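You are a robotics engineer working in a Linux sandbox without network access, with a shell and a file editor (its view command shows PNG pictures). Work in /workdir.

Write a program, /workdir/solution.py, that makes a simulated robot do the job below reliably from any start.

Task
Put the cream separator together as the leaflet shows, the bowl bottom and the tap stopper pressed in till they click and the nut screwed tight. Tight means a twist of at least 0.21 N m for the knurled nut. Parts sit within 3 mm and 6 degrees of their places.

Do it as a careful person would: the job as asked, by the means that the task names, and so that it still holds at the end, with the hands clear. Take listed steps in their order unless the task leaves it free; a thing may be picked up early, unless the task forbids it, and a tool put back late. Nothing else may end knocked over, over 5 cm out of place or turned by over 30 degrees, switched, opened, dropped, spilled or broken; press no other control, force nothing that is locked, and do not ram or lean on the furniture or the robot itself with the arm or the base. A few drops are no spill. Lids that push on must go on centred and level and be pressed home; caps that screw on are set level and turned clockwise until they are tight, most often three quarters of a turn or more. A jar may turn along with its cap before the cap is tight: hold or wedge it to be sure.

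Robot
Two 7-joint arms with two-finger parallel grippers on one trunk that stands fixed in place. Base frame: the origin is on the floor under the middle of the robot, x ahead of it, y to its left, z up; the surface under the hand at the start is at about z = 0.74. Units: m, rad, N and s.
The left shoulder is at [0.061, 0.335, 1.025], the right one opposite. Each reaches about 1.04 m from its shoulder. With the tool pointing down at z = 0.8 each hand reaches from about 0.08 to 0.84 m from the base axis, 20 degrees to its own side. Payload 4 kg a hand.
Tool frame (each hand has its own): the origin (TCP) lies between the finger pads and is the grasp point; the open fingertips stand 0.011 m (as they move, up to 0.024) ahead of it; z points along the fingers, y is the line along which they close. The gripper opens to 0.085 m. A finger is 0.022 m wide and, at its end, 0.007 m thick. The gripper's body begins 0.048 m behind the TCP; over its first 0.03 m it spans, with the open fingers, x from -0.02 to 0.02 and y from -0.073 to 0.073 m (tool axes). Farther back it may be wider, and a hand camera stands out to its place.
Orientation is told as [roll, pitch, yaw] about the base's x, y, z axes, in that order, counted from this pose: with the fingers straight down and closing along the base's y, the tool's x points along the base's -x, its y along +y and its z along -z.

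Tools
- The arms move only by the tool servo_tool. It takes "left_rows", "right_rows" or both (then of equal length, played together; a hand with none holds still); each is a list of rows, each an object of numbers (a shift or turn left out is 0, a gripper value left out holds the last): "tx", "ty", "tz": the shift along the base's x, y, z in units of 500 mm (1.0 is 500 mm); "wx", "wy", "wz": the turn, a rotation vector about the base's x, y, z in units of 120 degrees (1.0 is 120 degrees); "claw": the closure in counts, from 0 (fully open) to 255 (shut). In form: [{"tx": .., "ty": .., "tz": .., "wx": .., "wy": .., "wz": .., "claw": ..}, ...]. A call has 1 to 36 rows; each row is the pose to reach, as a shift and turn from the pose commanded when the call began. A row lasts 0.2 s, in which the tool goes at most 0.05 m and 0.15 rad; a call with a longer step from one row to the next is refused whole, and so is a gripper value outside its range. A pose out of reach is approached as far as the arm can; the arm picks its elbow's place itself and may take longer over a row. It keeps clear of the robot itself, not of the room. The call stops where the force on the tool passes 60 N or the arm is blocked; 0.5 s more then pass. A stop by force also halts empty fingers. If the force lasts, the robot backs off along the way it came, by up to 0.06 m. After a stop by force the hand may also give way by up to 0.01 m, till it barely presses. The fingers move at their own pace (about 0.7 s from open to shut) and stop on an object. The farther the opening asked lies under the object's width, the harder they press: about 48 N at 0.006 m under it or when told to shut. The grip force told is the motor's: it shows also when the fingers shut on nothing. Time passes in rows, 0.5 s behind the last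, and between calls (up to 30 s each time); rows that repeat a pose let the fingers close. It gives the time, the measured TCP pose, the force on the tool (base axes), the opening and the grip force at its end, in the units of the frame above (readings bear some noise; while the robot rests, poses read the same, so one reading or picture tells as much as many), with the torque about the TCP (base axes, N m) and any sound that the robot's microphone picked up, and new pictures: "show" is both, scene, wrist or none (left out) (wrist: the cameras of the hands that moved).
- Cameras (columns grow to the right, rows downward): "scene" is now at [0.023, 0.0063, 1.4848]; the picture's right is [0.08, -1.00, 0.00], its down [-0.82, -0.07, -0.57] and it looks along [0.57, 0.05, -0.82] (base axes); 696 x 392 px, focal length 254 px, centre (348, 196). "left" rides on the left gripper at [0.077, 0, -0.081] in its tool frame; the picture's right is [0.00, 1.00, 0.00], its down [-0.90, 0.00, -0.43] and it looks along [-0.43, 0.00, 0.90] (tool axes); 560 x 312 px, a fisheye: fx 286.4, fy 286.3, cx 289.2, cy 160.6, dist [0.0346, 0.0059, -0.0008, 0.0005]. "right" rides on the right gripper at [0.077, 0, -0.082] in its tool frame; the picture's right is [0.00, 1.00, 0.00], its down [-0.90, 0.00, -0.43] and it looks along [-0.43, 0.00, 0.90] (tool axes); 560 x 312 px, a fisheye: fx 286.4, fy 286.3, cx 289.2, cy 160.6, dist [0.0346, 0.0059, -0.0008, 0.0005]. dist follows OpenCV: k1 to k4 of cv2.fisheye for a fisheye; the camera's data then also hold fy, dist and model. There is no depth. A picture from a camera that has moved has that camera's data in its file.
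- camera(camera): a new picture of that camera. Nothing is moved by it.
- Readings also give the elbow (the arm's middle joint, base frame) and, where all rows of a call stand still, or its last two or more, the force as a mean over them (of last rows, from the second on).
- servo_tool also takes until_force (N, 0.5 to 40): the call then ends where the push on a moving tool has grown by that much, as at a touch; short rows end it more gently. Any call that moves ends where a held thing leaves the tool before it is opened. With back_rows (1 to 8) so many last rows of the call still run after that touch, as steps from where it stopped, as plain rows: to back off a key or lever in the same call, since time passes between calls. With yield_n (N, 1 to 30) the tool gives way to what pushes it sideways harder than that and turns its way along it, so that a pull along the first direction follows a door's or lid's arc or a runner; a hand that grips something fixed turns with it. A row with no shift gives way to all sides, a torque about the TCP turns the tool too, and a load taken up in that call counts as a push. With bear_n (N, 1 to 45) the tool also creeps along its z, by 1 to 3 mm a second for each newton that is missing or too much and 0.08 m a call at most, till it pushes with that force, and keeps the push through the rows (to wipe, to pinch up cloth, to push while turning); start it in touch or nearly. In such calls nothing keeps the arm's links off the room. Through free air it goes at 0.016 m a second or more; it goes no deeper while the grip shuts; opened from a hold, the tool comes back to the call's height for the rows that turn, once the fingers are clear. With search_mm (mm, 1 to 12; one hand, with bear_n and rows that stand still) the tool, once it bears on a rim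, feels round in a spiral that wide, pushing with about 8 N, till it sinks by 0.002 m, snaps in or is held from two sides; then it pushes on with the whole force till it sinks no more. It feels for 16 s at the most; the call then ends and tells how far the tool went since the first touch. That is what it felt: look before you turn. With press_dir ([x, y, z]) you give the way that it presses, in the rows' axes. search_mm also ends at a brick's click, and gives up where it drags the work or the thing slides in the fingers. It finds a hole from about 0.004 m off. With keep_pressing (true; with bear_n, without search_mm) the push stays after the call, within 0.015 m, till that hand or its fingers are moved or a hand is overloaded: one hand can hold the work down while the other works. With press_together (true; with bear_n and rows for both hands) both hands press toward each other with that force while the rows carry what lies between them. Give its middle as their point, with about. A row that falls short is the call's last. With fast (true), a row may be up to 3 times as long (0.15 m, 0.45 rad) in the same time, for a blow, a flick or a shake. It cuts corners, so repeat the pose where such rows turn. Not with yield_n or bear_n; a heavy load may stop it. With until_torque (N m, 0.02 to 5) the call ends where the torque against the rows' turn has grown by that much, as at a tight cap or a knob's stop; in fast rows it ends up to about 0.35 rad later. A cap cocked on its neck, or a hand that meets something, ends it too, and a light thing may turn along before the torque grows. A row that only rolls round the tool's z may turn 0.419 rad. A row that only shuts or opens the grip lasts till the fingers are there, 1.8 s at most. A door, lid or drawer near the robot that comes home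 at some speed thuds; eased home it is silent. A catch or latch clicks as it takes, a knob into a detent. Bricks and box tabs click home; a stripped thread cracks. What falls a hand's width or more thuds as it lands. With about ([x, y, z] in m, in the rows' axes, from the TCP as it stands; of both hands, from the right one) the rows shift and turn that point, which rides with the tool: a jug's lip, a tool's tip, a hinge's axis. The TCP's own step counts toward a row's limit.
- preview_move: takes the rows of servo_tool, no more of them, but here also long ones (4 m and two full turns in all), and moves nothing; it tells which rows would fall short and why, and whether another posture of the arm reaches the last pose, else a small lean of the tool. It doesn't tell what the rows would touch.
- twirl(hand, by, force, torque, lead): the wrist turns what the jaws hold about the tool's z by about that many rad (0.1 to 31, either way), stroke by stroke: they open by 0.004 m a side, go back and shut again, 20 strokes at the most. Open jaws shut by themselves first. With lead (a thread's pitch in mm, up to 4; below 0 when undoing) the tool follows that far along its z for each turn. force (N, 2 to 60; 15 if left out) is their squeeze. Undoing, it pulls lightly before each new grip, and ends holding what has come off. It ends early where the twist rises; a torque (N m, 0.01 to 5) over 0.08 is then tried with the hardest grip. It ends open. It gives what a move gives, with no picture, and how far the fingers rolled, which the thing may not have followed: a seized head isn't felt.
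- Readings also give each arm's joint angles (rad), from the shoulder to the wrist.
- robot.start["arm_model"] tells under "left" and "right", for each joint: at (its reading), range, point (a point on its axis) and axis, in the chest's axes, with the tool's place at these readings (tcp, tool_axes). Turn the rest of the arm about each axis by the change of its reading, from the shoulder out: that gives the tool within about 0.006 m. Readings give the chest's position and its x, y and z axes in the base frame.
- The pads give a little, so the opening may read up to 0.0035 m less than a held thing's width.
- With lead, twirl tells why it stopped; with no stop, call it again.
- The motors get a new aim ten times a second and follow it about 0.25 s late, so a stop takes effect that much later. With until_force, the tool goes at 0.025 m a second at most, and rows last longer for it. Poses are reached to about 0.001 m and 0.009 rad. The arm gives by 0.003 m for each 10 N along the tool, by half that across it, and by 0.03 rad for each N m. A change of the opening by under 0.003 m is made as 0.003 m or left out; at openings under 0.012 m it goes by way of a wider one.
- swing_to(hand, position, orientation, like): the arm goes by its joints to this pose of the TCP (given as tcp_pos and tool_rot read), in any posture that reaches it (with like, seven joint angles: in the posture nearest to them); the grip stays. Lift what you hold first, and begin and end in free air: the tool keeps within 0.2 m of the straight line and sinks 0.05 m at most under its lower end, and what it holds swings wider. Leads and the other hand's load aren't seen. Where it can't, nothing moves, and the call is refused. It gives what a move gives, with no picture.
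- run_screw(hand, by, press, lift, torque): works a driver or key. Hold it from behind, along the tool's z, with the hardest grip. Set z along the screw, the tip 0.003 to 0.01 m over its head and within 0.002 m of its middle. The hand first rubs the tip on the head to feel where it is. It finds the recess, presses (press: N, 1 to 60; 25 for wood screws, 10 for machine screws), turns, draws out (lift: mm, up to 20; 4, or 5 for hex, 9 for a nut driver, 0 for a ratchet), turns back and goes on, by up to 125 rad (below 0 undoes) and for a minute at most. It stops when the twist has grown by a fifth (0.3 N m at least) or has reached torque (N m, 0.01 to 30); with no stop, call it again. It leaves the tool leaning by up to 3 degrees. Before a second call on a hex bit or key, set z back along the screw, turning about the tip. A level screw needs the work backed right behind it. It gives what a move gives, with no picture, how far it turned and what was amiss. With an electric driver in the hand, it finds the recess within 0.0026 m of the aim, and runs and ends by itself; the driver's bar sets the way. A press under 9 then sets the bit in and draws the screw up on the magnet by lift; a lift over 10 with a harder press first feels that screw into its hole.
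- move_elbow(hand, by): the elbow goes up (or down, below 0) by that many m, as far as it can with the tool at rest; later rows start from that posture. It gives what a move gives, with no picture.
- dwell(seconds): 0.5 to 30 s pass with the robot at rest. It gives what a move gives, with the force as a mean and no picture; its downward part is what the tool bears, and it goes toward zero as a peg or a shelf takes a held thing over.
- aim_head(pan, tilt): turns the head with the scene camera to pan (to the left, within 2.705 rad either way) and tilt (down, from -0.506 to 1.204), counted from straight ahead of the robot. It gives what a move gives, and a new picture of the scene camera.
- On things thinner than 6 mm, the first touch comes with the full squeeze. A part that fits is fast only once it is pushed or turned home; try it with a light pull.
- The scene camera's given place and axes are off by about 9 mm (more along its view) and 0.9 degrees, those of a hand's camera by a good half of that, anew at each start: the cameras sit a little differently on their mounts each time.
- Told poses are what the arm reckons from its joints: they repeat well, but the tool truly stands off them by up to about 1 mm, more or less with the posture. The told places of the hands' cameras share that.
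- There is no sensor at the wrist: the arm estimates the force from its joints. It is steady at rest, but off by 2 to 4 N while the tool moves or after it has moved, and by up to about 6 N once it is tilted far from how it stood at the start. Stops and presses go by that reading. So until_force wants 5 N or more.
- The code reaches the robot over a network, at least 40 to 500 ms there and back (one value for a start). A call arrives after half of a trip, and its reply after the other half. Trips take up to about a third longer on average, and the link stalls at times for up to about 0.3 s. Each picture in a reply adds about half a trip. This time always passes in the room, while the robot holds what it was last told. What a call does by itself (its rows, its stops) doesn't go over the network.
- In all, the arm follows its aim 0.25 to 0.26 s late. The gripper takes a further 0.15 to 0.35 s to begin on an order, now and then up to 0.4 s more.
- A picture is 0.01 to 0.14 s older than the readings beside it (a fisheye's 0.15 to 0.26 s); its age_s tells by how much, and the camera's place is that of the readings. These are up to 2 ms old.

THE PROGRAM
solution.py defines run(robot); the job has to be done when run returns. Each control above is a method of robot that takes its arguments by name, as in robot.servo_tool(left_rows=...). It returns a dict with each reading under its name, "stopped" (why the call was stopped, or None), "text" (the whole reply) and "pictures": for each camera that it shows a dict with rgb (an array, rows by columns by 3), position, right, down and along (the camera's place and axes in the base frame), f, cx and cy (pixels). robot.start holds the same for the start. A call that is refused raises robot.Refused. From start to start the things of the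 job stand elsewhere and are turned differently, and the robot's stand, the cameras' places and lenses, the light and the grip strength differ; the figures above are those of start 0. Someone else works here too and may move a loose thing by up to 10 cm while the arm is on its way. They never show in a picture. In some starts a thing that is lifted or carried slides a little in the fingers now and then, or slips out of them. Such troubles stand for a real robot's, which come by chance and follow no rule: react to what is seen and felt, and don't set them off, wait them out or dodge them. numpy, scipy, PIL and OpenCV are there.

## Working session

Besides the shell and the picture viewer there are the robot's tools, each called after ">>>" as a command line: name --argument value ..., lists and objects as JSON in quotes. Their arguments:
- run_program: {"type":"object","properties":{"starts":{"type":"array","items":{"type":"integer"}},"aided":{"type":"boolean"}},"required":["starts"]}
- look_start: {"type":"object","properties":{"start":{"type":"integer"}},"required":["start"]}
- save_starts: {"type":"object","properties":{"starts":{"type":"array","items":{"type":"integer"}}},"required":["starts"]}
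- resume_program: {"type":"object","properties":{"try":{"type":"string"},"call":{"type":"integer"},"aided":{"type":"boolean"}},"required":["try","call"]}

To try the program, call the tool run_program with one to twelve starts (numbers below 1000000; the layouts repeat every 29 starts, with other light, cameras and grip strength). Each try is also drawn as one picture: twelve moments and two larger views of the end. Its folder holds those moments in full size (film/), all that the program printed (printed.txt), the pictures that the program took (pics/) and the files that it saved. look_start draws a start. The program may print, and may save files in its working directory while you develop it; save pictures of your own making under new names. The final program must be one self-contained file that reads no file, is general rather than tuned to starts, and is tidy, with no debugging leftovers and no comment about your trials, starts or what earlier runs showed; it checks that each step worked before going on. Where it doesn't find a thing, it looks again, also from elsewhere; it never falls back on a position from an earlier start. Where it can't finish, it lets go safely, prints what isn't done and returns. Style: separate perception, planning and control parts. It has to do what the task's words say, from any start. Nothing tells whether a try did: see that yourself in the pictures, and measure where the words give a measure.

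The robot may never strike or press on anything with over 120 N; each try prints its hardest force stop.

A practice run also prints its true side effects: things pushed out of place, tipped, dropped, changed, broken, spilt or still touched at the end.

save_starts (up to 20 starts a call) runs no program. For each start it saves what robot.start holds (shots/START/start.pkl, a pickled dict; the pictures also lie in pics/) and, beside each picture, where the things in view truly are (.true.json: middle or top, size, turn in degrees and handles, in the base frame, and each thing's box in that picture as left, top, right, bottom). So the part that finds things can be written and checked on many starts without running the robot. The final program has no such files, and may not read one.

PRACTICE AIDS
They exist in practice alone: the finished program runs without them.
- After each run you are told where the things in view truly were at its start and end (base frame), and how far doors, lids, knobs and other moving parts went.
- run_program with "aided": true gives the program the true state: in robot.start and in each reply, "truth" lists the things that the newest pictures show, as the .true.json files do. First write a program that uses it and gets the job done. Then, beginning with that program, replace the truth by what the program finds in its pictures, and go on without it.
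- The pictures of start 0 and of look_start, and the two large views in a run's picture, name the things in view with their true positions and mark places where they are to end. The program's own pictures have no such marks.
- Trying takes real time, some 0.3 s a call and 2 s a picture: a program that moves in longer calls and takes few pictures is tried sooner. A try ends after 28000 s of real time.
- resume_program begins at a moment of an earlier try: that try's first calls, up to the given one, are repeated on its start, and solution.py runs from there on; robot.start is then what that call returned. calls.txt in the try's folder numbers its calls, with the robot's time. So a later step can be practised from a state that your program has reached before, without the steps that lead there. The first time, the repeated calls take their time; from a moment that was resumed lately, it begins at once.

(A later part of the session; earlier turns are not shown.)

```bash
cd /workdir; cat src/c_camera.py
```

```text
# ======================================================================================
# Perception: pictures, and fitting shapes to the edges in them
# ======================================================================================

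COLOUR_WINDOWS = {  # hue in degrees, saturation, value
    TEAL: ((148, 205), (0.14, 2), (0.12, 2)),
    WOOD: ((26, 64), (0.2, 0.64), (0.3, 2)),
    RED: ((-20, 17), (0.2, 2), (0.14, 2)),
    ORANGE: ((17, 38), (0.38, 2), (0.35, 2)),
    YELLOW: ((39, 60), (0.35, 2), (0.25, 2)),
    BRASS: ((35, 80), (0.25, 2), (0.12, 2)),
    BLUE: ((208, 245), (0.3, 2), (0.2, 2)),
    WHITE: ((-99, 399), (-1, 0.25), (0.42, 2)),
    STEEL: ((-99, 399), (-1, 0.22), (0.2, 2)),
    BLACK: ((-99, 399), (-1, 2), (-1, 0.27)),
}
DIRECTIONS = 8


class View:
    """One picture of a hand camera, with the tool's pose and the camera's mount on the tool."""

    def __init__(self, picture, tool, mount, gap):
        self.rgb = np.ascontiguousarray(picture["rgb"]).astype(np.float32)
        self.focal = np.array([picture["f"], picture.get("fy", picture["f"])])
        self.middle = np.array([picture["cx"], picture["cy"]])
        self.distortion = np.array(picture["dist"], float)
        self.size = np.array(self.rgb.shape[1::-1])
        self.tool, self.mount, self.gap = tool, mount, gap

    @property
    def camera(self):
        return self.tool @ self.mount

    def _bend(self, angle):
        k, square = self.distortion, angle * angle
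        return 1 + square * (k[0] + square * (k[1] + square * (k[2] + square * k[3])))

    def project(self, points):
        q = self.camera.local(points)
        off_axis = np.hypot(q[..., 0], q[..., 1]) + 1e-12
        angle = np.minimum(np.arctan2(off_axis, q[..., 2]), 1.6)
        return self.middle + self.focal * q[..., :2] * (angle * self._bend(angle) / off_axis)[..., None]

    def slopes(self, points):
        """Pixels of the points, and how they change with each world coordinate (n x 2 x 3)."""
        pixels = self.project(points[:, None] + 1e-5 * np.vstack([np.zeros(3), np.eye(3)]))
        return pixels[:, 0], (pixels[:, 1:] - pixels[:, :1]).transpose(0, 2, 1) / 1e-5

    def rays(self, pixels):
        q = (np.asarray(pixels, float) - self.middle) / self.focal
        bent = np.linalg.norm(q, axis=-1, keepdims=True) + 1e-12
        angle = bent
        for _ in range(6):
            angle = bent / self._bend(angle)
        return np.concatenate([q / bent * np.sin(angle), np.cos(angle)], -1) @ self.camera.R.T

    def at_height(self, pixels, height):
        eye, rays = self.camera.p, self.rays(pixels)
        return eye + rays * ((height - eye[2]) / np.minimum(rays[..., 2:], -1e-3))

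    @cached_property
    def open_mask(self):
        """Pixels that the hand's own fingers do not cover."""
        mask = np.ones(self.size[::-1], np.uint8)
        for solid in finger_pads(self.gap) + finger_links(self.gap):
            outline = cv2.convexHull(self.project(self.tool.place(solid.corners(0.02))).astype(np.float32))
            cv2.fillConvexPoly(mask, np.round(outline).astype(np.int32), 0)
        return cv2.erode(mask, np.ones((7, 7), np.uint8), borderValue=0) > 0

    @cached_property
    def colours(self):
        """How well each pixel fits each colour, from 0 to 1 (colours x rows x columns)."""
        hue, saturation, value = cv2.split(cv2.cvtColor(cv2.GaussianBlur(self.rgb, (0, 0), 0.6) / 255,
                                                        cv2.COLOR_RGB2HSV))
        channels, soft = (np.where(hue > 300, hue - 360, hue), saturation, value), (8, 0.1, 0.12)
        return np.array([np.prod([np.clip(np.minimum(c - low, high - c) / width + 0.5, 0, 1)
                                  for c, (low, high), width in zip(channels, COLOUR_WINDOWS[colour], soft)], axis=0)
                         for colour in range(len(COLOUR_WINDOWS))], np.float16)

    @cached_property
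    def edge_maps(self):
        """How near each pixel is to an edge of each direction, from 0 to 1."""
        smooth = cv2.GaussianBlur(self.rgb, (0, 0), 0.7)
        gx, gy = (cv2.Sobel(smooth, cv2.CV_32F, *order, scale=1 / 8) for order in ((1, 0), (0, 1)))
        cos, sin = (gx * gx - gy * gy).sum(2), 2 * (gx * gy).sum(2)
        energy = np.hypot(cos, sin) + 1e-6
        strength = energy / (energy + 0.6 * (smooth.mean(2) + 30))
        maps = []
        for angle in np.arange(DIRECTIONS) * 2 * np.pi / DIRECTIONS:
            agreement = np.clip((cos * np.cos(angle) + sin * np.sin(angle)) / energy * 1.6 - 0.6, 0, 1)
            maps.append(cv2.GaussianBlur(cv2.dilate((strength * agreement).astype(np.float32), None), (0, 0), 0.8))
        return np.array(maps, np.float16)

    def masked(self, hidden):
        """The same view with some more pixels counted as covered."""
        view = copy.copy(self)
        view.colours, view.edge_maps, view.open_mask = self.colours, self.edge_maps, self.open_mask & ~hidden
        return view

    def index(self, pixels):
        """Row and column of the nearest pixels; what lies outside goes to the border."""
        column, row = np.moveaxis(np.clip(np.round(pixels), 0, self.size - 1).astype(np.intp), -1, 0)
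        return row, column

    def shows(self, pixels):
        return self.open_mask[self.index(pixels)]

    def sample(self, pixels):
        pixels = pixels.astype(np.float32)
        return cv2.remap(self.rgb, pixels[..., 0], pixels[..., 1], cv2.INTER_LINEAR, borderMode=cv2.BORDER_REPLICATE)


@dataclass
class Matches:
    """Edge points of a shape, each with the way to the picture's nearest edge."""

    points: np.ndarray
    slope: np.ndarray
    miss: np.ndarray
    strength: np.ndarray
    weight: np.ndarray

    def rows(self, about):
        """How the miss shrinks with a shift and a turn of the shape."""
        return np.c_[self.slope, np.cross(self.points - about, self.slope)]

    def trust(self, reach):
        return self.weight * self.strength / (1 + (self.miss / max(0.6, reach / 3)) ** 2)


def match_edges(view, thing, reach, others=(), by_colour=False, behind_fingers=True):
    """Looks across each visible edge of the thing, up to `reach` pixels, for an edge in the picture.

    By colour, only a step from the thing's own colour to another counts: coarse, but hard to mistake.
    """
    eye, pose = view.camera.p, thing.pose
    points, tangents, out, weight, colour = thing.shape.edges(pose.local(eye))
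    points, tangents, out = pose.place(points), tangents @ pose.R.T, out @ pose.R.T
    pixels, slopes = view.slopes(points)
    keep = view.shows(pixels) if behind_fingers else np.all((pixels > 3) & (pixels < view.size - 4), axis=1)
    if by_colour:
        keep &= weight == 1
    for other in others:
        keep &= ~other.hides(points, eye)
    if not keep.any():
        return Matches(np.zeros((0, 3)), np.zeros((0, 3)), *np.zeros((3, 0)))
    points, pixels, slopes, weight = points[keep], pixels[keep], slopes[keep], weight[keep]
    along = np.einsum("nij,nj->ni", slopes, tangents[keep])
    weight = weight * np.clip(np.linalg.norm(along, axis=1) * thing.shape.spacing / 3, 0, 1)
    along = unit(along)
    across = np.c_[along[:, 1], -along[:, 0]]
    across *= np.where(np.einsum("ni,nij,nj->n", across, slopes, out[keep]) < 0, -1, 1)[:, None]
    offsets = np.arange(-reach - 1, reach + 1.01, 0.5)
    line = pixels[:, None] + offsets[:, None] * across[:, None]
    if by_colour:
        inside, outside = (sum(view.colours[(colour[keep, None], *view.index(line + k * side * across[:, None]))]
                               .astype(np.float32) for k in (0.7, 1.7, 2.7)) / 3 for side in (-1, 1))
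        contrast = 40 * np.maximum(inside - outside, 0)[:, 1:-1] ** 2
    else:
        profile = sum(view.sample(line + k * along[:, None]) for k in (-1.2, 0, 1.2)) / 3
        brightness = profile.mean((1, 2))[:, None]
        contrast = np.linalg.norm(profile[:, 2:] - profile[:, :-2], axis=2) * np.sqrt(130 / (brightness + 30))
    left, middle, right = contrast[:, :-2], contrast[:, 1:-1], contrast[:, 2:]
    offsets = offsets[2:-2]
    strength = middle ** 2 / (middle ** 2 + 14 ** 2)
    merit = (middle >= left) * (middle >= right) * strength * middle ** 0.3 * np.exp(-(offsets / reach) ** 2)
    row, best = np.arange(len(points)), merit.argmax(1)
    left, middle, right = left[row, best], middle[row, best], right[row, best]
    miss = offsets[best] + 0.25 * np.clip((right - left) / (2 * middle - left - right + 1e-6), -1, 1)
    return Matches(points, np.einsum("ni,nij->nj", across, slopes), miss,
                   strength[row, best] * (merit[row, best] > 0), weight)


def stiffness(shift, twist, axes=np.eye(3), pivot=np.zeros(3)):
    """Information matrix of a pose that is known to these deviations along and about the axes.

    The shift is that of a pivot, which is given from the shape's centre.
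    """
    matrix, lever = np.zeros((6, 6)), np.eye(6)
    for block, deviation in ((slice(0, 3), shift), (slice(3, 6), twist)):
        matrix[block, block] = axes @ np.diag(np.broadcast_to(deviation, 3) ** -2.0) @ axes.T
    lever[:3, 3:] = np.cross(pivot, np.eye(3))
    return lever.T @ matrix @ lever


def nudged(pose, step, about):
    return pose.turned(turn(step[3:]), about).shifted(step[:3])


def offset_of(pose, reference, point):
    """The shift (of a point of the shape) and the turn that lead from the reference to the pose."""
    return np.r_[pose.place(point) - reference.place(point), rotvec_of(pose.R @ reference.R.T)]


EDGE_NOISE = 1.5
SIZE_DOUBT = 0.008


def fit(thing, views, prior, reaches=(6, 4, 3, 2, 2), others=(), anchor=None, by_colour=False):
    """Moves the thing so that its edges lie on those in the views, held back by the prior.

    Its size is left in some doubt, so that a slightly wrong outline does not tell the distance.
    """
    anchor, centre = anchor or thing.pose, thing.shape.centre
    thing = thing.at(thing.pose)
    for reach in reaches:
        about = thing.centre
        matrix = block_diag(prior, SIZE_DOUBT ** -2)
        vector = np.r_[-prior @ offset_of(thing.pose, anchor, centre), 0]
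        for view in views:
            matches = match_edges(view, thing, reach, others, by_colour)
            rows = np.c_[matches.rows(about), (matches.slope * (matches.points - about)).sum(1)]
            trust = matches.trust(reach) / EDGE_NOISE ** 2
            matrix += rows.T @ (rows * trust[:, None])
            vector += rows.T @ (trust * matches.miss)
        thing.pose = nudged(thing.pose, np.linalg.solve(matrix, vector)[:6], about)
    return thing


def edge_support(thing, views, others=()):
    """The share of the thing's visible edges that the views bear out, and how many were visible."""
    found = total = 0.0
    for view in views:
        matches = match_edges(view, thing, 2.5, others)
        found += (matches.weight * matches.strength * np.exp(-(matches.miss / 1.5) ** 2)).sum()
        total += matches.weight.sum()
    return found / (total + 5), total


def calibrate(mount, views, things, priors, finger_views, reaches=(24, 16, 12, 9, 7, 5, 5, 3, 2, 2, 2)):
    """Adjusts a camera's mount, in place, along with the things that its views show.

    The fingers tie the camera to the tool; things seen from several sides do the rest.
    """
    anchors, told = [thing.pose for thing in things], Pose(mount.p, mount.R)
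    blocks = [slice(6 * k, 6 * k + 6) for k in range(1 + len(things) + len(views))]
    wobble = np.zeros((len(views), 6))
    for reach in reaches:
        matrix, vector = np.zeros((blocks[-1].stop,) * 2), np.zeros(blocks[-1].stop)

        def hold(block, information, offset):
            matrix[block, block] += information
            vector[block] -= information @ offset

        def mount_rows(view, matches):
            return -matches.rows(view.camera.p) @ np.kron(np.eye(2), view.tool.R)

        def add(rows, matches, scale=1.0):
            trust = scale * matches.trust(reach) / EDGE_NOISE ** 2
            matrix[:] += rows.T @ (rows * trust[:, None])
            vector[:] += rows.T @ (trust * matches.miss)

        hold(blocks[0], stiffness(5 * MM, 0.01), offset_of(mount, told, np.zeros(3)))
        for block, thing, prior, anchor in zip(blocks[1:], things, priors, anchors):
            hold(block, prior, offset_of(thing.pose, anchor, thing.shape.centre))
        for view in finger_views:
            fingers = Thing("fingers", Shape(finger_pads(view.gap), plain=finger_links(view.gap)), view.tool)
            fingers.shape.spacing = 1.5 * MM
            matches = match_edges(view, fingers, reach, by_colour=reach > 4, behind_fingers=False)
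            rows = np.zeros((len(matches.miss), len(vector)))
            rows[:, blocks[0]] = mount_rows(view, matches)
            add(rows, matches, 0.15 / len(finger_views))
        for k, view in enumerate(views):
            own = blocks[1 + len(things) + k]
            hold(own, stiffness(0.3 * MM, 0.001), wobble[k])
            told_tool, view.tool = view.tool, nudged(view.tool, wobble[k], view.tool.p)
            for block, thing in zip(blocks[1:], things):
                matches = match_edges(view, thing, reach, [t for t in things if t is not thing], reach > 4)
                rows = np.zeros((len(matches.miss), len(vector)))
                rows[:, blocks[0]] = mount_rows(view, matches)
                rows[:, block] = matches.rows(thing.centre)
                rows[:, own] = -matches.rows(view.tool.p)
                add(rows, matches)
            view.tool = told_tool
        step = np.linalg.solve(matrix, vector).reshape(-1, 6)
        moved = nudged(mount, step[0], mount.p)
        mount.p, mount.R = moved.p, moved.R
        for thing, change in zip(things, step[1:]):
            thing.pose = nudged(thing.pose, change, thing.centre)
        wobble += step[1 + len(things):]
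        for view in (*views, *finger_views):
            vars(view).pop("open_mask", None)
    return wobble
```

```bash
cd /workdir; cat src/d_search.py src/d_tracking.py
```

```text
# ======================================================================================
# Perception: finding things on the table
# ======================================================================================

TABLE = 0.74
CELL = 3 * MM
GRID = np.stack(np.mgrid[0.2:1.15:CELL, -0.8:0.8:CELL], -1)
MARGIN = 40

STENCILS = {  # colour, height, weight, and a patch's middle and half sizes (mm)
    "base": [(RED, 96, 2.0, (0, 0, 43, 43)), (RED, 96, -1.0, (0, 0, 80, 80)), (STEEL, 96, 0.5, (0, 0, 6, 6)),
             (WOOD, 78, 0.5, (111, 48, 22, 7)), (WOOD, 78, -0.5, (111, 48, 35, 30)),
             *((RED, 10, 0.15, (x, y, 9, 9)) for x in (-62, 62) for y in (-57, 57))],
    "board": [(WOOD, 10, 2.0, (0, 0, 172, 130)), (TEAL, 10, -3.0, (0, 0, 172, 130)), (TEAL, 10, 3.0, (0, 0, 195, 153)),
              (BLUE, 30, 0.1, (*NECKED_PEG, 18, 18))],
    "leaflet": [(WHITE, 0, 1.0, (40, 0, 40, 210)), (TEAL, 0, -1.0, (20, 0, 20, 210)), (TEAL, 0, 0.7, (-15, 0, 15, 210)),
                (TEAL, 0, 0.2, (10, 230, 20, 15)), (TEAL, 0, 0.2, (10, -230, 20, 15))],
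}


def cell_of(points):
    """Row and column of the map under the points."""
    return tuple(np.clip(np.round((points[:, :2] - GRID[0, 0]) / CELL).astype(int), 0, np.array(GRID.shape[:2]) - 1).T)


def near_cells(point, radius):
    return np.linalg.norm(GRID - point[:2], axis=2) < radius


def plan_view(views, layers, height, unseen=0.0):
    """A map of the table from above: each view's layer, taken to lie at a height over the table."""
    points = np.dstack([GRID, np.full(GRID.shape[:2], TABLE + height)])
    total, weight = np.zeros((2, *GRID.shape[:2]), np.float32)
    for view, layer in zip(views, layers):
        index = view.index(view.project(points))
        share = view.open_mask[index] * unit(view.camera.p - points)[..., 2] ** 6
        total += share * layer[index]
        weight += share
    return (total + 1e-3 * unseen) / (weight + 1e-3)


def find_fixture(name, views, yaws):
    """Lays the fixture's stencil over maps of the colours, and returns it where it fits best."""
    maps = {key: plan_view(views, [view.colours[key[0]] for view in views], key[1] * MM)[::2, ::2]
            for key in {entry[:2] for entry in STENCILS[name]}}
    size = int(np.ceil((np.linalg.norm(SHAPES[name].hull[:, :2], axis=1).max() + 0.04) / (2 * CELL)))
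    offsets = np.stack(np.mgrid[-size:size + 1, -size:size + 1], -1) * 2 * CELL / MM
    best = Thing(name, SHAPES[name], Pose(), -np.inf)
    for yaw in yaws:
        local, kernels = offsets @ turn_z(yaw)[:2, :2], dict.fromkeys(maps, 0)
        for colour, height, weight, patch in STENCILS[name]:
            inside = np.clip((patch[2:] - np.abs(local - patch[:2])).min(-1) / 6 + 0.5, 0, 1)
            kernels[colour, height] += weight * inside / inside.sum()
        score = sum(cv2.filter2D(maps[key], -1, kernels[key], borderType=cv2.BORDER_CONSTANT) for key in maps)
        if score.max() > best.score:
            best.pose = Pose([*GRID[::2, ::2].reshape(-1, 2)[score.argmax()], TABLE], turn_z(yaw))
            best.score = float(score.max())
    return best


def table_top(views):
    """Which cells of the map lie on the table."""
    teal = plan_view(views, [view.colours[TEAL] for view in views], 0.0) > 0.6
    teal = cv2.morphologyEx(teal.astype(np.uint8), cv2.MORPH_OPEN, np.ones((5, 5), np.uint8))
    _, labels, stats, _ = cv2.connectedComponentsWithStats(cv2.dilate(teal, np.ones((15, 15), np.uint8)))
    cells = cv2.findNonZero(teal * (labels == 1 + stats[1:, cv2.CC_STAT_AREA].argmax()))
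    return cv2.erode(cv2.fillConvexPoly(np.zeros_like(teal), cv2.convexHull(cells), 1), None, iterations=5) > 0


def outline(view, pose, solid):
    pixels = view.project(pose.place(solid.corners(15 * MM)))
    return np.round(cv2.convexHull(pixels.astype(np.float32))).astype(np.int32)


def unexplained(view, known):
    """The view without the known things, and how much each pixel looks like a part on the table or board."""
    covered, board = np.zeros((2, *view.size[::-1]), np.uint8)
    for thing in known:
        for solid in thing.shape.solids:
            slab = thing.name == "board" and solid in thing.shape.seen
            cv2.fillConvexPoly(board if slab else covered, outline(view, thing.pose, solid), 1)
    ground = np.maximum(view.colours[TEAL], view.colours[WOOD] * cv2.dilate(board, None, iterations=2))
    busy = np.sort(view.edge_maps[::2], axis=0)[-2:].mean(0) * (cv2.morphologyEx(
        board, cv2.MORPH_GRADIENT, None, iterations=4) == 0)
    hidden = cv2.dilate(covered | ~view.open_mask, None, iterations=2) > 0
    return view.masked(hidden), np.maximum(1 - ground, np.clip(3 * busy - 0.6, 0, 1))


def without_edges(view, known):
    """The view without the edges of the known things."""
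    eye, told = view.camera.p, np.zeros(view.size[::-1], np.uint8)
    for thing in known:
        points, tangents, *_ = thing.shape.edges(thing.pose.local(eye), 3 * MM)
        points, along = thing.pose.place(points), tangents @ thing.pose.R.T * max(2 * MM, thing.shape.radius / 25)
        seen = ~np.any([other.hides(points, eye) for other in known if other is not thing], axis=0)
        strokes = view.project(np.stack([points - along, points + along], 1)[seen])
        cv2.polylines(told, list(np.round(strokes).astype(np.int32)), False, 1, 3)
    return view.masked(told > 0)


def colour_support(thing, views, others=()):
    """The share of the thing's visible skin that has its colour in the views."""
    found = total = 0.0
    for view in views:
        points, colour = thing.shape.visible_skin(thing.pose.local(view.camera.p))
        points = thing.pose.place(points)
        pixels = view.project(points)
        seen = view.shows(pixels)
        for other in others:
            seen &= ~other.hides(points, view.camera.p)
        found += view.colours[(colour, *view.index(pixels))][seen].sum(dtype=float)
        total += seen.sum()
    return found / (total + 2)


def merit(edges, colour):
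    return edges * (0.4 + 0.6 * np.minimum(colour / 0.5, 1))


def rate_places(shape, R, places, views):
    """How well the shape, turned by R, fits the views with its centre at each of some nearby places."""
    sums, middle = np.zeros((4, len(places))), places.mean(0)
    pose = Pose(middle - R @ shape.centre, R)
    for view in views:
        eye = pose.local(view.camera.p)
        points, tangents, _, weight, _ = shape.edges(eye, 2.5 * shape.spacing)
        skin, colour = shape.visible_skin(eye, 24)
        points, skin = pose.place(points), pose.place(skin)
        along = view.project(points + MM * tangents @ R.T) - view.project(points)
        direction = np.round(np.arctan2(-along[:, 0], along[:, 1]) / np.pi * DIRECTIONS).astype(int) % DIRECTIONS
        for k, (spots, layers, layer, share) in enumerate(((points, view.edge_maps, direction, weight),
                                                           (skin, view.colours, colour, 1.0))):
            index = view.index(view.project(spots + (places - middle)[:, None]))
            seen = view.open_mask[index] * share
            sums[2 * k] += (layers[(layer, *index)] * seen).sum(1)
            sums[2 * k + 1] += seen.sum(1) + 0.2 * np.sum(share * np.ones(len(spots)))
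    return merit(sums[0] / (sums[1] + 1e-9), sums[2] / (sums[3] + 1e-9))


def orientations(shape, tilts):
    for tilt in tilts:
        count = max(1, round(2 * np.pi * shape.radius * np.sin(tilt * DEG) / (7 * MM)))
        for yaw in np.arange(count) * 2 * np.pi / count:
            yield turn_z(yaw) @ turn_y(tilt * DEG)


def best_views(views, point, radius, count):
    """The numbers of the views that show most of the surroundings of a point, and from steeply above."""
    around = point + 0.7 * radius * np.array([level(angle) for angle in range(6)])
    worth = [(view.shows(view.project(around)).mean() + 1e-3) * unit(view.camera.p - point)[2] ** 3
             / np.linalg.norm(view.camera.p - point) for view in views]
    return [k for k in np.argsort(worth)[::-1][:count] if worth[k] >= 0.15 * max(worth)]


def judge(thing, views, others):
    """Scores the thing by how well the views bear it out."""
    thing.score = float(merit(edge_support(thing, views, others)[0], colour_support(thing, views, others)))
    return thing


def clashes(thing, others, depth=9 * MM):
    near = [o for o in others if np.linalg.norm(o.centre - thing.centre) < o.shape.radius + thing.shape.radius]
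    hull = thing.pose.place(thing.shape.hull)
    return hull[:, 2].min() < TABLE - depth or any(other.distance(hull).min() < -depth for other in near)


def underside(shape, R):
    """The cells that the turned shape covers, counted from its centre, and how far it reaches down in each."""
    points = (shape.dense - shape.centre) @ R.T
    points = points[np.argsort(points[:, 2])]
    cells = np.round(points[:, :2] * 0.9 / CELL).astype(int)
    _, lowest = np.unique(cells @ (1000, 1), return_index=True)
    return cells[lowest], -points[lowest, 2]


class OpenGround:
    """Where a part may lie on the table or the board: wherever the views show something unexplained."""

    def __init__(self, views, known, region):
        self.views, odd = zip(*(unexplained(view, known) for view in views))
        clutter = cv2.GaussianBlur(plan_view(self.views, odd, 12 * MM, unseen=0.4), (0, 0), 1)
        clutter = cv2.morphologyEx(clutter, cv2.MORPH_OPEN, None)
        self.region, self.clutter = region, np.pad(clutter, MARGIN)
        self.clearance = cv2.distanceTransform((clutter < 0.6).astype(np.uint8), cv2.DIST_L2, 3) * CELL

    def places(self, shape, R):
        cells = np.argwhere(self.region & (self.clearance < 0.7 * shape.radius))
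        footprint, depth = underside(shape, R)
        spots = cells[:, None] + footprint[::len(footprint) // 60 + 1] + MARGIN
        seeds = GRID[tuple(cells[self.clutter[spots[..., 0], spots[..., 1]].mean(1) > 0.6].T)]
        return np.vstack([np.c_[seeds, np.full(len(seeds), TABLE + floor + depth.max())] for floor in (0, 10 * MM)])


class Ledges:
    """Where a part may lie on, in or half under the known things."""

    def __init__(self, views, known, region):
        self.views = [without_edges(view, known) for view in views]
        top, taken = np.full(GRID.shape[:2], TABLE), np.zeros(GRID.shape[:2], np.uint8)
        for thing in known:
            if thing.name != "leaflet":
                points = thing.pose.place(thing.shape.dense)
                np.maximum.at(top, cell_of(points), points[:, 2])
                taken[cell_of(points)] |= thing.name != "board"
        cells = np.argwhere(region & (cv2.dilate(taken, None, iterations=3) > 0))
        self.cells, self.top = cells[cells.sum(1) % 2 == 0], np.pad(top, MARGIN, constant_values=TABLE)

    def places(self, shape, R):
        footprint, depth = underside(shape, R)
        some = slice(None, None, len(footprint) // 400 + 1)
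        spots = self.cells[:, None] + footprint[some] + MARGIN
        resting = (self.top[spots[..., 0], spots[..., 1]] + depth[some]).max(1)
        seeds, low = GRID[tuple(self.cells.T)], TABLE + 10 * MM + depth.max()
        beneath = (resting > low + 0.03) & (shape.radius < 0.04)
        return np.vstack([np.c_[seeds, resting], np.c_[seeds, np.full(len(seeds), low)][beneath]])


def with_spout(thing, views, others):
    """The thing, turned about its own axis to where the views show its spout."""
    spout = Thing(thing.name, Shape(thing.shape.seen[1:]), thing.pose)
    poses = [thing.pose @ Pose(R=turn_z(angle)) for angle in np.arange(0, 360, 6) * DEG]
    poses.sort(key=lambda pose: -colour_support(spout.at(pose), views, others))
    fits = [fit(thing.at(pose), views, stiffness(3 * MM, 0.06), others=others) for pose in poses[:6]]
    return max(fits, key=lambda found: judge(spout.at(found.pose), views, others).score)


def search(name, views, known, ground, tilts, is_new):
    """The best candidate for a loose part, tried in the given tilts at the places that the ground allows."""
    shape, hits, found, tried = SHAPES[name].body, [], [], []
    for R in orientations(shape, tilts):
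        places = ground.places(shape, R)
        while len(places):
            in_tile = (np.abs(places - places[0] - (0.04, 0, 0)) < (0.06, 0.06, 0.05)).all(1)
            tile, places = places[in_tile], places[~in_tile]
            near = [ground.views[k] for k in best_views(ground.views, tile.mean(0), shape.radius, 3)]
            rating = rate_places(shape, R, tile, near)
            hits.append((rating.max(), Pose(tile[rating.argmax()] - R @ shape.centre, R)))
    for _, pose in sorted(hits, key=lambda hit: -hit[0]):
        thing = Thing(name, shape, pose)
        twins = [other for other in tried if np.linalg.norm(thing.centre - other.centre) < 0.03]
        if len(tried) < 16 and len(twins) < 8 and sum(
                angle_between(pose.axis, twin.pose.axis) < 30 * DEG for twin in twins) < 3:
            tried.append(thing)
            chosen = best_views(ground.views, thing.centre, shape.radius, 4)
            near = [views[k] for k in chosen]
            thing = fit(thing, near, stiffness(6 * MM, 0.15), others=known)
            if is_new(thing) and not clashes(thing, known):
                fresh = judge(thing, [ground.views[k] for k in chosen], known).score
                judge(thing, near, known).score = min(thing.score, 1.25 * fresh)
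                found.append((thing, near))
    if not found:
        return None
    thing, near = max(found, key=lambda pair: pair[0].score)
    if shape is not SHAPES[name]:
        thing.pose = with_spout(Thing(name, SHAPES[name], thing.pose), near, known).pose
    return Thing(name, SHAPES[name], thing.pose, thing.score)


# ======================================================================================
# Perception: keeping track of the parts
# ======================================================================================

SURE = 0.42
BOARD_PLACES = {"cone disc": [(*peg, 21.5) for peg in DISC_PEGS], "necked disc": [(*NECKED_PEG, 21.5)],
                "rubber ring": [(44, -90, 20)]}
RESTING_TILTS = {  # in the order in which the parts are searched for: the most telling first
    "milk tank": (0,), "skim milk spout": (0,), "cream spout": (0,), "float chamber": (0,), "bowl hood": (0, 12),
    "milk distributor": (0, 20), "milk float": (0,), "tap stopper": (87, 78, 99), "bowl bottom": (111, 117, 105),
    "knurled nut": (0,), "necked disc": (0,), "rubber ring": (0,), "cone disc": (0,)}


def all_tilts(name):
    return range(0, 91 if name == "rubber ring" else 181, 10 if SHAPES[name].radius > 0.045 else 15)


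def alike(a, b, distance, angle):
    return a.name == b.name and np.linalg.norm(a.centre - b.centre) < distance and angle_between(
        a.pose.axis, b.pose.axis) < angle


def fit_resting(thing, views, others, spread=3 * MM):
    """Fits a part that lies somewhere: level on the table or the board, if the views allow that."""
    free = judge(fit(thing, views, stiffness(spread, 20 * spread), others=others), views, others)
    floors = TABLE + MM * np.array([0, 10, *(z for *_, z in BOARD_PLACES.get(thing.name, ()))])
    floor = floors[np.abs(floors - free.pose.p[2]).argmin()]
    if free.pose.tilt > 8 * DEG or abs(floor - free.pose.p[2]) > 4 * MM:
        return free
    flat = thing.at(Pose([*free.pose.p[:2], floor], turn_z(free.pose.yaw)))
    flat = fit(flat, views, stiffness((spread, spread, 0.2 * MM), (0.002, 0.002, 0.1)), (4, 3, 2, 2), others)
    return flat if judge(flat, views, others).score > 0.92 * free.score else free


def fit_fallen(thing, views, others):
    """Fits a part that may lie in any way: near its first estimate, or the other way up."""
    poses = [thing.pose]
    if thing.shape.symmetric and thing.name != "rubber ring":
        poses.append(thing.pose.turned(turn(np.pi * thing.pose.R[:, 0]), thing.centre))
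    starts = [pose.raised(rise * MM) for pose in poses for rise in (0, -6, 6)]
    rough = [fit(thing.at(pose), views, stiffness(6 * MM, 0.15), (12, 8, 6), others) for pose in starts]
    return max((fit_resting(found, views, others) for found in rough), key=lambda found: found.score)


def fit_held(grasped, view):
    """Finds a part in the fingers: where it was grasped or, if the view says so, where it has slid to.

    Poses are taken and given in the tool's frame. Returns the part and whether it has slid.
    """
    tool = view.tool
    expected = grasped.at(tool @ grasped.pose)
    down = -UP + tool.R[:, 1] * tool.R[2, 1]

    def attempt(pose, shift, pivot, reaches):
        prior = stiffness((shift, 0.5 * MM, shift), (0.03, pivot, 0.02), tool.R, tool.p - expected.centre)
        return judge(fit(grasped.at(pose), [view], prior, reaches), [view], ())

    def slipped(slide, pivot):
        guess = expected.pose.turned(turn(tool.R[:, 1] * pivot * DEG), tool.p).shifted(slide * MM * down)
        found = attempt(guess, 2 * MM, 0.08, (10, 7, 5, 3, 2, 2))
        found.score -= min(0.004 * slide + 0.002 * abs(pivot), 0.1)
        return found

    best = steady = attempt(expected.pose, 0.35 * MM, 0.015, (7, 5, 3, 2, 2))
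    for slides, pivots in (((0, 4, 8), (0, -9, 9, -20, 20)), ((0, 7, 14, 22), (0, -30, 30, -45, 45, -60, 60))):
        found = max((slipped(*pair) for pair in itertools.product(slides, pivots)), key=lambda thing: thing.score)
        if found.score > max(steady.score + 0.1, best.score, 0.8 * SURE):
            best = found
        if best.score > SURE:
            break
    best.pose = tool.inverse() @ best.pose
    return best, best is not steady


def fit_seated(thing, views, others):
    """Finds a part that was put on its seat: there, or caught somewhere above or beside it."""
    shifts = [rise * UP for rise in (0, -4, 4, 8, 12, 17)] + [6 * level(angle) + 2 * UP for angle in range(6)]
    best = None
    for shift in shifts:
        found = fit(thing.at(thing.pose.shifted(shift * MM)), views, stiffness(2 * MM, 0.05), others=others)
        judge(found, views, others).score -= 0.05 * shift.any()
        best = found if best is None or found.score > best.score else best
    return best


class Scene:
    """The fixtures and the parts, as they were last seen.

    Parts are `loose`, `mounted`, or `missing` from where they were. `phantoms` were taken for parts but are none.
    """

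    def __init__(self, base, views):
        self.base, self.table = base, table_top(views)
        flat = stiffness((0.02, 0.02, MM), (0.001, 0.001, 0.1))
        board = fit(find_fixture("board", views, np.arange(0, 360, 4) * DEG), views, flat, (8, 5, 3), [base],
                    by_colour=True)
        self.board = fit(board, views, flat, (3, 2, 2), [base])
        self.leaflet = find_fixture("leaflet", views, np.arange(-46, 47, 2) * DEG)
        self.loose, self.mounted, self.missing, self.phantoms = [], [], [], []
        for name, places in BOARD_PLACES.items():
            for place in places:
                expected = Thing(name, SHAPES[name], Pose(self.board.pose.place(np.multiply(place, MM))))
                found = fit_resting(expected, views, [base], 2 * MM)
                self.loose += [found] * (found.score > 0.8 * SURE)
        for name, tilts in RESTING_TILTS.items():
            if sum(thing.name == name for thing in self.loose) < len(BOARD_PLACES.get(name, [name])):
                found = self.search(name, views, OpenGround, self.table, tilts)
                if found and found.score > SURE:
                    self.loose.append(fit_resting(found, views, self.around(found)))

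    @property
    def things(self):
        return [self.base, self.board, self.leaflet, *self.mounted, *self.loose]

    def around(self, thing):
        """What may hide the thing. The board lies under the parts and hides none of them."""
        return [other for other in self.things if other is not thing and other is not self.board
                and np.linalg.norm(other.centre - thing.centre) < other.shape.radius + thing.shape.radius + 0.15]

    def is_new(self, thing):
        return not (any(alike(thing, other, 2.5 * MM, 10 * DEG) for other in self.things)
                    or any(alike(thing, other, 5 * MM, 15 * DEG) for other in self.phantoms))

    def search(self, name, views, ground, region, tilts):
        """The likeliest pose of a part in a region, on one kind of ground, or None."""
        return search(name, views, self.things, ground(views, self.things, region), tilts, self.is_new)

    def bears_out(self, thing, views):
        """Whether the views show the thing by edges that no other thing explains."""
        others = self.around(thing)
        fresh = judge(thing.at(thing.pose), [without_edges(view, others) for view in views], others)
        return min(thing.score, 1.25 * fresh.score) > SURE and self.is_new(thing)

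    def confirm(self, thing, views, latest):
        """Brings a loose thing's pose up to date. It counts as missing if the latest views show that it has gone."""
        others = self.around(thing)
        found = fit_resting(thing, views, others)
        if judge(found, latest, others).score > 0.7 * SURE:
            thing.pose, thing.score = found.pose, found.score
        elif edge_support(thing, latest, others)[1] > 40 * len(latest):
            self.loose.remove(thing)
            self.missing.append(thing)
```

```bash
cd /workdir; cat src/e_kinematics.py src/g_control.py; cat my/devrun.py
```

```text
# ======================================================================================
# Planning: what the arms reach
# ======================================================================================

TOOL_DOWN = np.diag([-1.0, 1.0, -1.0])


def tool_axes(camera_side, lean=0.0):
    """Tool orientation with the camera toward a heading and the fingers leaning toward that side."""
    return turn_z(camera_side + np.pi) @ turn_y(lean) @ TOOL_DOWN


def rows_between(a, b, step=0.04, twist=0.13):
    """How many rows of a servo call it takes to get from one pose to another."""
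    return max(np.linalg.norm(b.p - a.p) / step, np.linalg.norm(rotvec_of(b.R @ a.R.T)) / twist)


def glide(start, end, step=0.04, twist=0.13):
    """Poses on the straight way from one pose to another."""
    rotvec, count = rotvec_of(end.R @ start.R.T), int(rows_between(start, end, step, twist)) + 1
    return [Pose(start.p + (end.p - start.p) * k / count, turn(rotvec * k / count) @ start.R)
            for k in range(1, count)] + [end]


class Kinematics:
    """One arm's joints, from the model that the robot tells."""

    STRETCH = 0.734

    def __init__(self, model, chest):
        points = chest.place(model["point"])
        self.shoulder = np.r_[points[0, :2], points[1, 2]]
        self.upper = np.linalg.norm(points[3] - points[1])
        self.fore = np.linalg.norm(points[5] - points[3])
        self.hand = np.linalg.norm(chest.place(model["tcp"]) - points[5])
        self.mirror = np.sign(np.dot(model["axis"][6], model["tool_axes"][2]))

    def upright_posture(self, p, R):
        """Joint angles with the elbow at its highest, for one or many tool poses, and the arm's stretch."""
        z, y = R[..., 2], R[..., 1]
        line = p - self.hand * z - self.shoulder
        stretch = np.linalg.norm(line, axis=-1)
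        d = np.clip(stretch, 0.15, self.upper + self.fore - 1e-4)
        pan, out = np.arctan2(line[..., 1], line[..., 0]), np.hypot(line[..., 0], line[..., 1])
        lift = np.arctan2(out, line[..., 2]) - np.arccos((self.upper ** 2 + d * d - self.fore ** 2)
                                                         / (2 * self.upper * d))
        bend = np.arccos((d * d - self.upper ** 2 - self.fore ** 2) / (2 * self.upper * self.fore))
        slope = lift + bend
        fore = np.stack([np.sin(slope) * np.cos(pan), np.sin(slope) * np.sin(pan), np.cos(slope)], -1)
        hinge, wrist = np.stack([-np.sin(pan), np.cos(pan), 0 * pan], -1), unit(np.cross(fore, z))

        def about(axis, a, b):
            return np.arctan2((np.cross(a, b) * axis).sum(-1), (a * b).sum(-1))

        joints = [-self.mirror * pan, lift, 0 * pan, bend, self.mirror * about(fore, hinge, wrist),
                  np.arccos(np.clip((fore * z).sum(-1), -1, 1)), self.mirror * about(z, -wrist, y)]
        return np.stack(joints, -1), stretch

    def tool_pose(self, joints):
        """The tool's pose in a posture with the elbow at its highest."""
        pan, lift, _, bend, roll, pitch, spin = joints * [-self.mirror, 1, 1, 1, self.mirror, 1, self.mirror]
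        upper, fore = (np.sin(slope) * level(pan) + np.cos(slope) * UP for slope in (lift, lift + bend))
        wrist = turn(fore * roll) @ level(pan + np.pi / 2)
        z = turn(wrist * pitch) @ fore
        y = turn(z * spin) @ -wrist
        return Pose(self.shoulder + self.upper * upper + self.fore * fore + self.hand * z, np.c_[np.cross(y, z), y, z])

    def sweep(self, start, end):
        """Poses on the way from one pose to another when all joints turn evenly."""
        (a, _), (b, _) = self.upright_posture(start.p, start.R), self.upright_posture(end.p, end.R)
        shares = np.linspace(0, 1, 13)
        poses = [self.tool_pose(a + (b - a) * share) for share in shares]
        rows = np.cumsum([0] + [rows_between(*pair) + 1e-6 for pair in zip(poses, poses[1:])])
        shares = np.interp(np.linspace(0, rows[-1], int(rows[-1]) + 2), rows, shares)
        return [self.tool_pose(a + (b - a) * share) for share in shares[1:-1]] + [end]

    def strain(self, p, R):
        """How awkward tool poses are for the arm: 0 at ease, infinite where out of reach."""
        joints, stretch = self.upright_posture(p, R)
        _, lift, _, bend, roll, pitch, spin = np.moveaxis(joints, -1, 0)
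        overs = ((stretch - 0.68) / 0.04, (bend - 2.15) / 0.25, (pitch - 1.75) / 0.2, (0.45 - pitch) / 0.25,
                 (np.abs(spin) - 2.4) / 0.35, (np.abs(roll) - 1.9) / 0.6, (0.2 - lift) / 0.3)
        cost = sum(np.maximum(over, 0) ** 2 for over in overs)
        beyond = (stretch > self.STRETCH) | (bend > 2.47) | (pitch > 2.0) | (np.abs(spin) > 2.95) | (
            np.abs(roll) > 2.8)
        return np.where(beyond, np.inf, cost)

    def within_reach(self, pose, stretch=0.715):
        """The pose, drawn level toward the shoulder if it lies too far out."""
        line = pose.p - self.hand * pose.axis - self.shoulder
        out = np.hypot(line[0], line[1])
        allowed = np.sqrt(max(stretch ** 2 - line[2] ** 2, 0.01))
        return pose.shifted(min(0.0, allowed - out) * level(heading(line)))

    def eased(self, pose, height):
        """The pose lifted to a height, and drawn in or leaned outward as far as the arm needs."""
        lifted = pose.raised(height - pose.p[2])
        outward = level(heading(pose.p - self.shoulder) - np.pi / 2)
        for lean in np.arange(0, 45, 5) * DEG:
            leaned = lifted.turned(turn(outward * lean), lifted.p)
            if np.isfinite(self.strain(leaned.p, leaned.R)):
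                return leaned
        return self.within_reach(lifted)

    def forearm(self, pose):
        """Where the forearm lies at a tool pose: the wrist, with z toward the elbow."""
        (pan, lift, *_), _ = self.upright_posture(pose.p, pose.R)
        elbow = self.shoulder + self.upper * (np.sin(lift) * level(-self.mirror * pan) + np.cos(lift) * UP)
        wrist = pose.p - self.hand * pose.axis
        return Pose(wrist, turn(swing(UP, elbow - wrist)))

    def can_follow(self, path):
        """Whether the arm gets along the path without meeting a limit or flipping its wrist."""
        p, R = np.array([pose.p for pose in path]), np.array([pose.R for pose in path])
        joints, _ = self.upright_posture(p, R)
        return np.isfinite(self.strain(p, R)[2:]).all() and np.abs(np.diff(joints, axis=0)).max(initial=0) < 0.9


# ======================================================================================
# Control
# ======================================================================================

class Rig:
    """The robot, its latest readings and its two arms."""

    def __init__(self, robot):
        self.robot = robot
        self.readings = dict(robot.start)
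        self.fastened = False
        self.arms = {hand: Arm(self, hand) for hand in HANDS}

    def call(self, tool, **arguments):
        reply = getattr(self.robot, tool)(**arguments)
        self.readings.update(reply)
        self.fastened |= any(line.startswith("heard") and ("snap" in line or "click" in line)
                            for line in reply["text"].splitlines())
        return reply


class Arm:
    """One arm with its gripper and camera. `aim` is the pose that it was last told to hold."""

    def __init__(self, rig, hand):
        self.rig, self.hand = rig, hand
        start = rig.readings
        chest = Pose(start["chest position"], np.array(start["chest axes"]).T)
        self.kinematics = Kinematics(start["arm_model"][hand], chest)
        self.side = 1 if hand == "left" else -1
        picture = start["pictures"][hand]
        axes = Rotation.from_matrix(np.c_[picture["right"], picture["down"], picture["along"]]).as_matrix()
        self.mount = self.pose.inverse() @ Pose(picture["position"], axes)
        self.aim = self.pose
        self.parking = Pose((0.47, 0.5 * self.side, TABLE + 0.4), tool_axes(0, 15 * DEG))

    def read(self, name):
        return np.array(self.rig.readings[f"{self.hand}_{name}"], float)

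    @property
    def pose(self):
        return Pose(self.read("tcp_pos"), Rotation.from_euler("xyz", self.read("tool_rot")).as_matrix() @ TOOL_DOWN)

    @property
    def gap(self):
        return float(self.read("finger_gap"))

    @property
    def joints(self):
        return self.read("joint angles")

    def play(self, poses, gap=None, **options):
        """One call of rows through the poses."""
        rows = []
        for pose in poses:
            shift, twist = (pose.p - self.aim.p) / 0.5, rotvec_of(pose.R @ self.aim.R.T) / (120 * DEG)
            rows.append(dict(zip(("tx", "ty", "tz", "wx", "wy", "wz"), map(float, (*shift, *twist)))))
            if gap is not None:
                rows[-1]["claw"] = int(np.clip(round(255 * (1 - gap / MAX_GAP)), 0, 255))
        reply = self.rig.call("servo_tool", **{f"{self.hand}_rows": rows}, **options)
        astray = np.linalg.norm(self.pose.p - poses[-1].p) > 8 * MM or np.linalg.norm(
            rotvec_of(self.pose.R @ poses[-1].R.T)) > 0.06
        self.aim = self.pose if reply["stopped"] or astray or "bear_n" in options else poses[-1]

    def follow(self, path, gap=None, **options):
        """Goes along a path, in as many calls as it takes. Tells whether it got to the end."""
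        while path:
            count = 0
            while count < min(36, len(path)) and np.linalg.norm(rotvec_of(path[count].R @ self.aim.R.T)) < 2.4:
                count += 1
            part, path = path[:count], path[count:]
            self.play(part, gap, **options)
            if self.aim is not part[-1]:
                return False
        return True

    def move(self, goal, gap=None, step=0.04, **options):
        return self.follow(glide(self.aim, goal, step), gap, **options)

    def grip(self, gap):
        self.play([self.aim], gap)

    def rest(self):
        self.play([self.aim] * 2)

    def bear(self, force, rows=3, **options):
        """Pushes straight down with a force. The arm gives twice as much along the tool as across it."""
        way = unit(-UP - self.aim.axis * self.aim.axis[2])
        self.play([self.aim] * rows, bear_n=force, press_dir=way.tolist(), **options)

    def twirl(self, angle, torque, lead):
        """Turns what the fingers hold clockwise, stroke by stroke. Tells whether the torque was reached."""
        reply = self.rig.call("twirl", hand=self.hand, by=angle, force=20, torque=torque, lead=lead / MM)
        self.aim = self.pose
        return "twist" in (reply["stopped"] or "")

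    def swing_to(self, goal):
        """Goes by the joints to the goal, in the posture with the elbow up."""
        like, _ = self.kinematics.upright_posture(goal.p, goal.R)
        try:
            self.rig.call("swing_to", hand=self.hand, position=goal.p.tolist(), like=like.tolist(),
                          orientation=Rotation.from_matrix(goal.R @ TOOL_DOWN).as_euler("xyz").tolist())
        except self.rig.robot.Refused:
            return False
        self.aim = goal if np.linalg.norm(self.pose.p - goal.p) < 3 * MM else self.pose
        return self.aim is goal

    def look(self):
        self.rest()
        picture = self.rig.call("camera", camera=self.hand)["pictures"][self.hand]
        return View(picture, self.pose, self.mount, self.gap)
import sys,pickle,time,glob,os,traceback,re;sys.path.insert(0,'/workdir/my')
import sol;from sol import *
np.set_printoptions(precision=1,suppress=True,linewidth=170)
class Tap:
    def __init__(s,robot,start,n0=0):
        s.robot=robot;s.start=start;s.Refused=robot.Refused;s.n=n0;s.log=open('log.txt','w',buffering=1);s.t0=time.time();s.last=start
    def __getattr__(s,tool):
        def f(**k):
            s.n+=1
            try: r=getattr(s.robot,tool)(**k)
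            except s.robot.Refused as e:
                s.log.write(f'{s.n} {tool} REFUSED {e}\n');raise
            s.last={**s.last,**r}
            h=k.get('hand') or k.get('camera') or ('left' if 'left_rows' in k else 'right')
            o={a:(len(b) if a.endswith('rows') else b) for a,b in k.items() if a not in('hand','camera','position','orientation','like')}
            extra=[l for l in r["text"].split("\n") if l and not re.match(r"(time|left_|right_|chest|head pan|\w+ joints allow|stopped in)",l)]
            if h in HANDS and tool!='camera': s.log.write(f"{s.n} t{r['time']:.0f} w{time.time()-s.t0:.0f} {tool} {h} {o} p{np.array(r[h+'_tcp_pos'])*1000} F{np.array(r[h+'_force'])} g{r[h+'_finger_gap']*1000:.1f} {'STOP '+str(r["stopped"])[:90] if r['stopped'] else ''} {' '.join(extra)[:500] if tool!='camera' else ''}\n")
            return r
        return f
FITS=[]
def pk(t): return (t.name,t.pose.p,t.pose.R,t.score)
def unpk(d): return Thing(d[0],SHAPES[d[0]],Pose(d[1],d[2]),d[3])
def install(tap):
    look=Arm.look
    def look2(a):
        v=look(a);p=tap.last['pictures'][a.hand]
        v.info=dict(n=tap.n,hand=a.hand,pic={k:p[k] for k in p if k!='rgb'},tool=(v.tool.p,v.tool.R),gap=v.gap,truth=tap.last.get('truth'),q=a.joints)
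        FITS.append(('view',v.info));return v
    Arm.look=look2
    fh=sol.fit_held
    def fh2(held,view,*a,**k):
        r,sl=fh(held,view,*a,**k);FITS.append(('held',[view.info['n']],pk(Thing(r.name,r.shape,view.tool@r.pose,r.score)),pk(held)))
        d=offset_of(r.pose,held.pose,held.pose.local(np.zeros(3)));tap.log.write(f'   held {r.name} s{r.score:.2f} d{d[:3]*1000} r{d[3:]/DEG} {"SLID" if sl else ""}\n');return r,sl
    fs=sol.fit_seated
    def fs2(thing,views,*a):
        r=fs(thing,views,*a);FITS.append(('seat',[v.info['n'] for v in views],pk(r),pk(thing)));return r
    sol.fit_seated=fs2
    sol.fit_held=fh2
    cf=Scene.confirm
    def cf2(s,thing,views):
        b=thing.pose;r=cf(s,thing,views);FITS.append(('rest',[v.info['n'] for v in views],pk(thing)))
        tap.log.write(f'   rest {thing.name} {r} s{thing.score:.2f} p{thing.pose.p*1000} d{(thing.pose.p-b.p)*1000} t{thing.pose.tilt/DEG:.1f}\n');return r
    Scene.confirm=cf2
    nt=Planner.next_transfer
    def nt2(s,thing,*a,**k):
        t=nt(s,thing,*a,**k)
        if t:
            l=(t.pick.part.inverse()@t.pick.tool);tap.log.write(f"   plan {thing.name} {t.hand} final{t.final} c{t.cost:.1f} lean{np.sign(l.R[2,0])*angle_between(-l.axis,UP)/DEG:.0f} tilt{angle_between(-t.pick.tool.axis,UP)/DEG:.0f}/{angle_between(-t.place.tool.axis,UP)/DEG:.0f} drop{t.place.drop*1000:.0f} h{t.grip.height}\n")
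        return t
    Planner.next_transfer=nt2
    def pr(*a,**k):
        if not any(w in str(a[0]) for w in('rests','seen at','pressed','started','twirled')): print(*a,**k)
        tap.log.write('## '+' '.join(map(str,a))+'\n')
    sol.print=pr
def save(job,tap,step):
    sc=job.scene
    st=dict(step=step,n=tap.n,time=tap.last['time'],readings={k:v for k,v in job.rig.readings.items()},mounts={h:(a.mount.p,a.mount.R) for h,a in job.arms.items()},aims={h:(a.aim.p,a.aim.R) for h,a in job.arms.items()},
      spindle=job.spindle,table=sc.table,fix=[pk(t) for t in(sc.base,sc.board,sc.leaflet)],loose=[pk(t) for t in sc.loose],mounted=[pk(t) for t in sc.mounted],active=job.active and job.active.hand)
    st['readings']['pictures']={h:{k:v for k,v in p.items() if k!='rgb'} for h,p in tap.start['pictures'].items()}
    pickle.dump(st,open(f'state{step:02d}.pkl','wb'));tap.log.write(f'== step {step} after call {tap.n}\n')
    pickle.dump((FITS,st['mounts']),open('fits.pkl','wb'))
def load_scene(st):
    sc=Scene.__new__(Scene);sc.table=st['table'];sc.base,sc.board,sc.leaflet=map(unpk,st['fix']);sc.loose=list(map(unpk,st['loose']));sc.mounted=list(map(unpk,st['mounted']));return sc
def begin(robot):
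    st=None
    if robot.start['time']>0:
        src=open('/workdir/my/resume.txt').read().split()[0]
        S=[pickle.load(open(f,'rb')) for f in sorted(glob.glob(f'/workdir/runs/{src}/state*.pkl'))]
        st=min(S,key=lambda s:np.abs(np.r_[s['readings']['left_tcp_pos'],s['readings']['right_tcp_pos']]-np.r_[robot.start['left_tcp_pos'],robot.start['right_tcp_pos']]).sum()+1e-5*abs(s['time']-robot.start['time']))
    tap=Tap(robot,st['readings'] if st else robot.start,st['n'] if st else 0);install(tap);job=Job(tap)
    if st:
        for h,a in job.arms.items(): a.mount=Pose(*st['mounts'][h]);a.aim=Pose(*st['aims'][h])
        job.spindle=st['spindle'];job.scene=load_scene(st);job.active=job.arms.get(st['active'])
    else: job.take_stock()
    return job,tap,st['step'] if st else 0
def run(robot,last=99):
    job,tap,k=begin(robot)
    try:
        for k in range(k,min(last,len(STEPS))):
            save(job,tap,k)
            if not job.mount(STEPS[k]): print('FAILED',STEPS[k]);break
        else: k+=1
        save(job,tap,k if k==min(last,len(STEPS)) else 99);job.finish()
    except Exception: traceback.print_exc(file=sys.stdout,limit=-4);save(job,tap,99)
```

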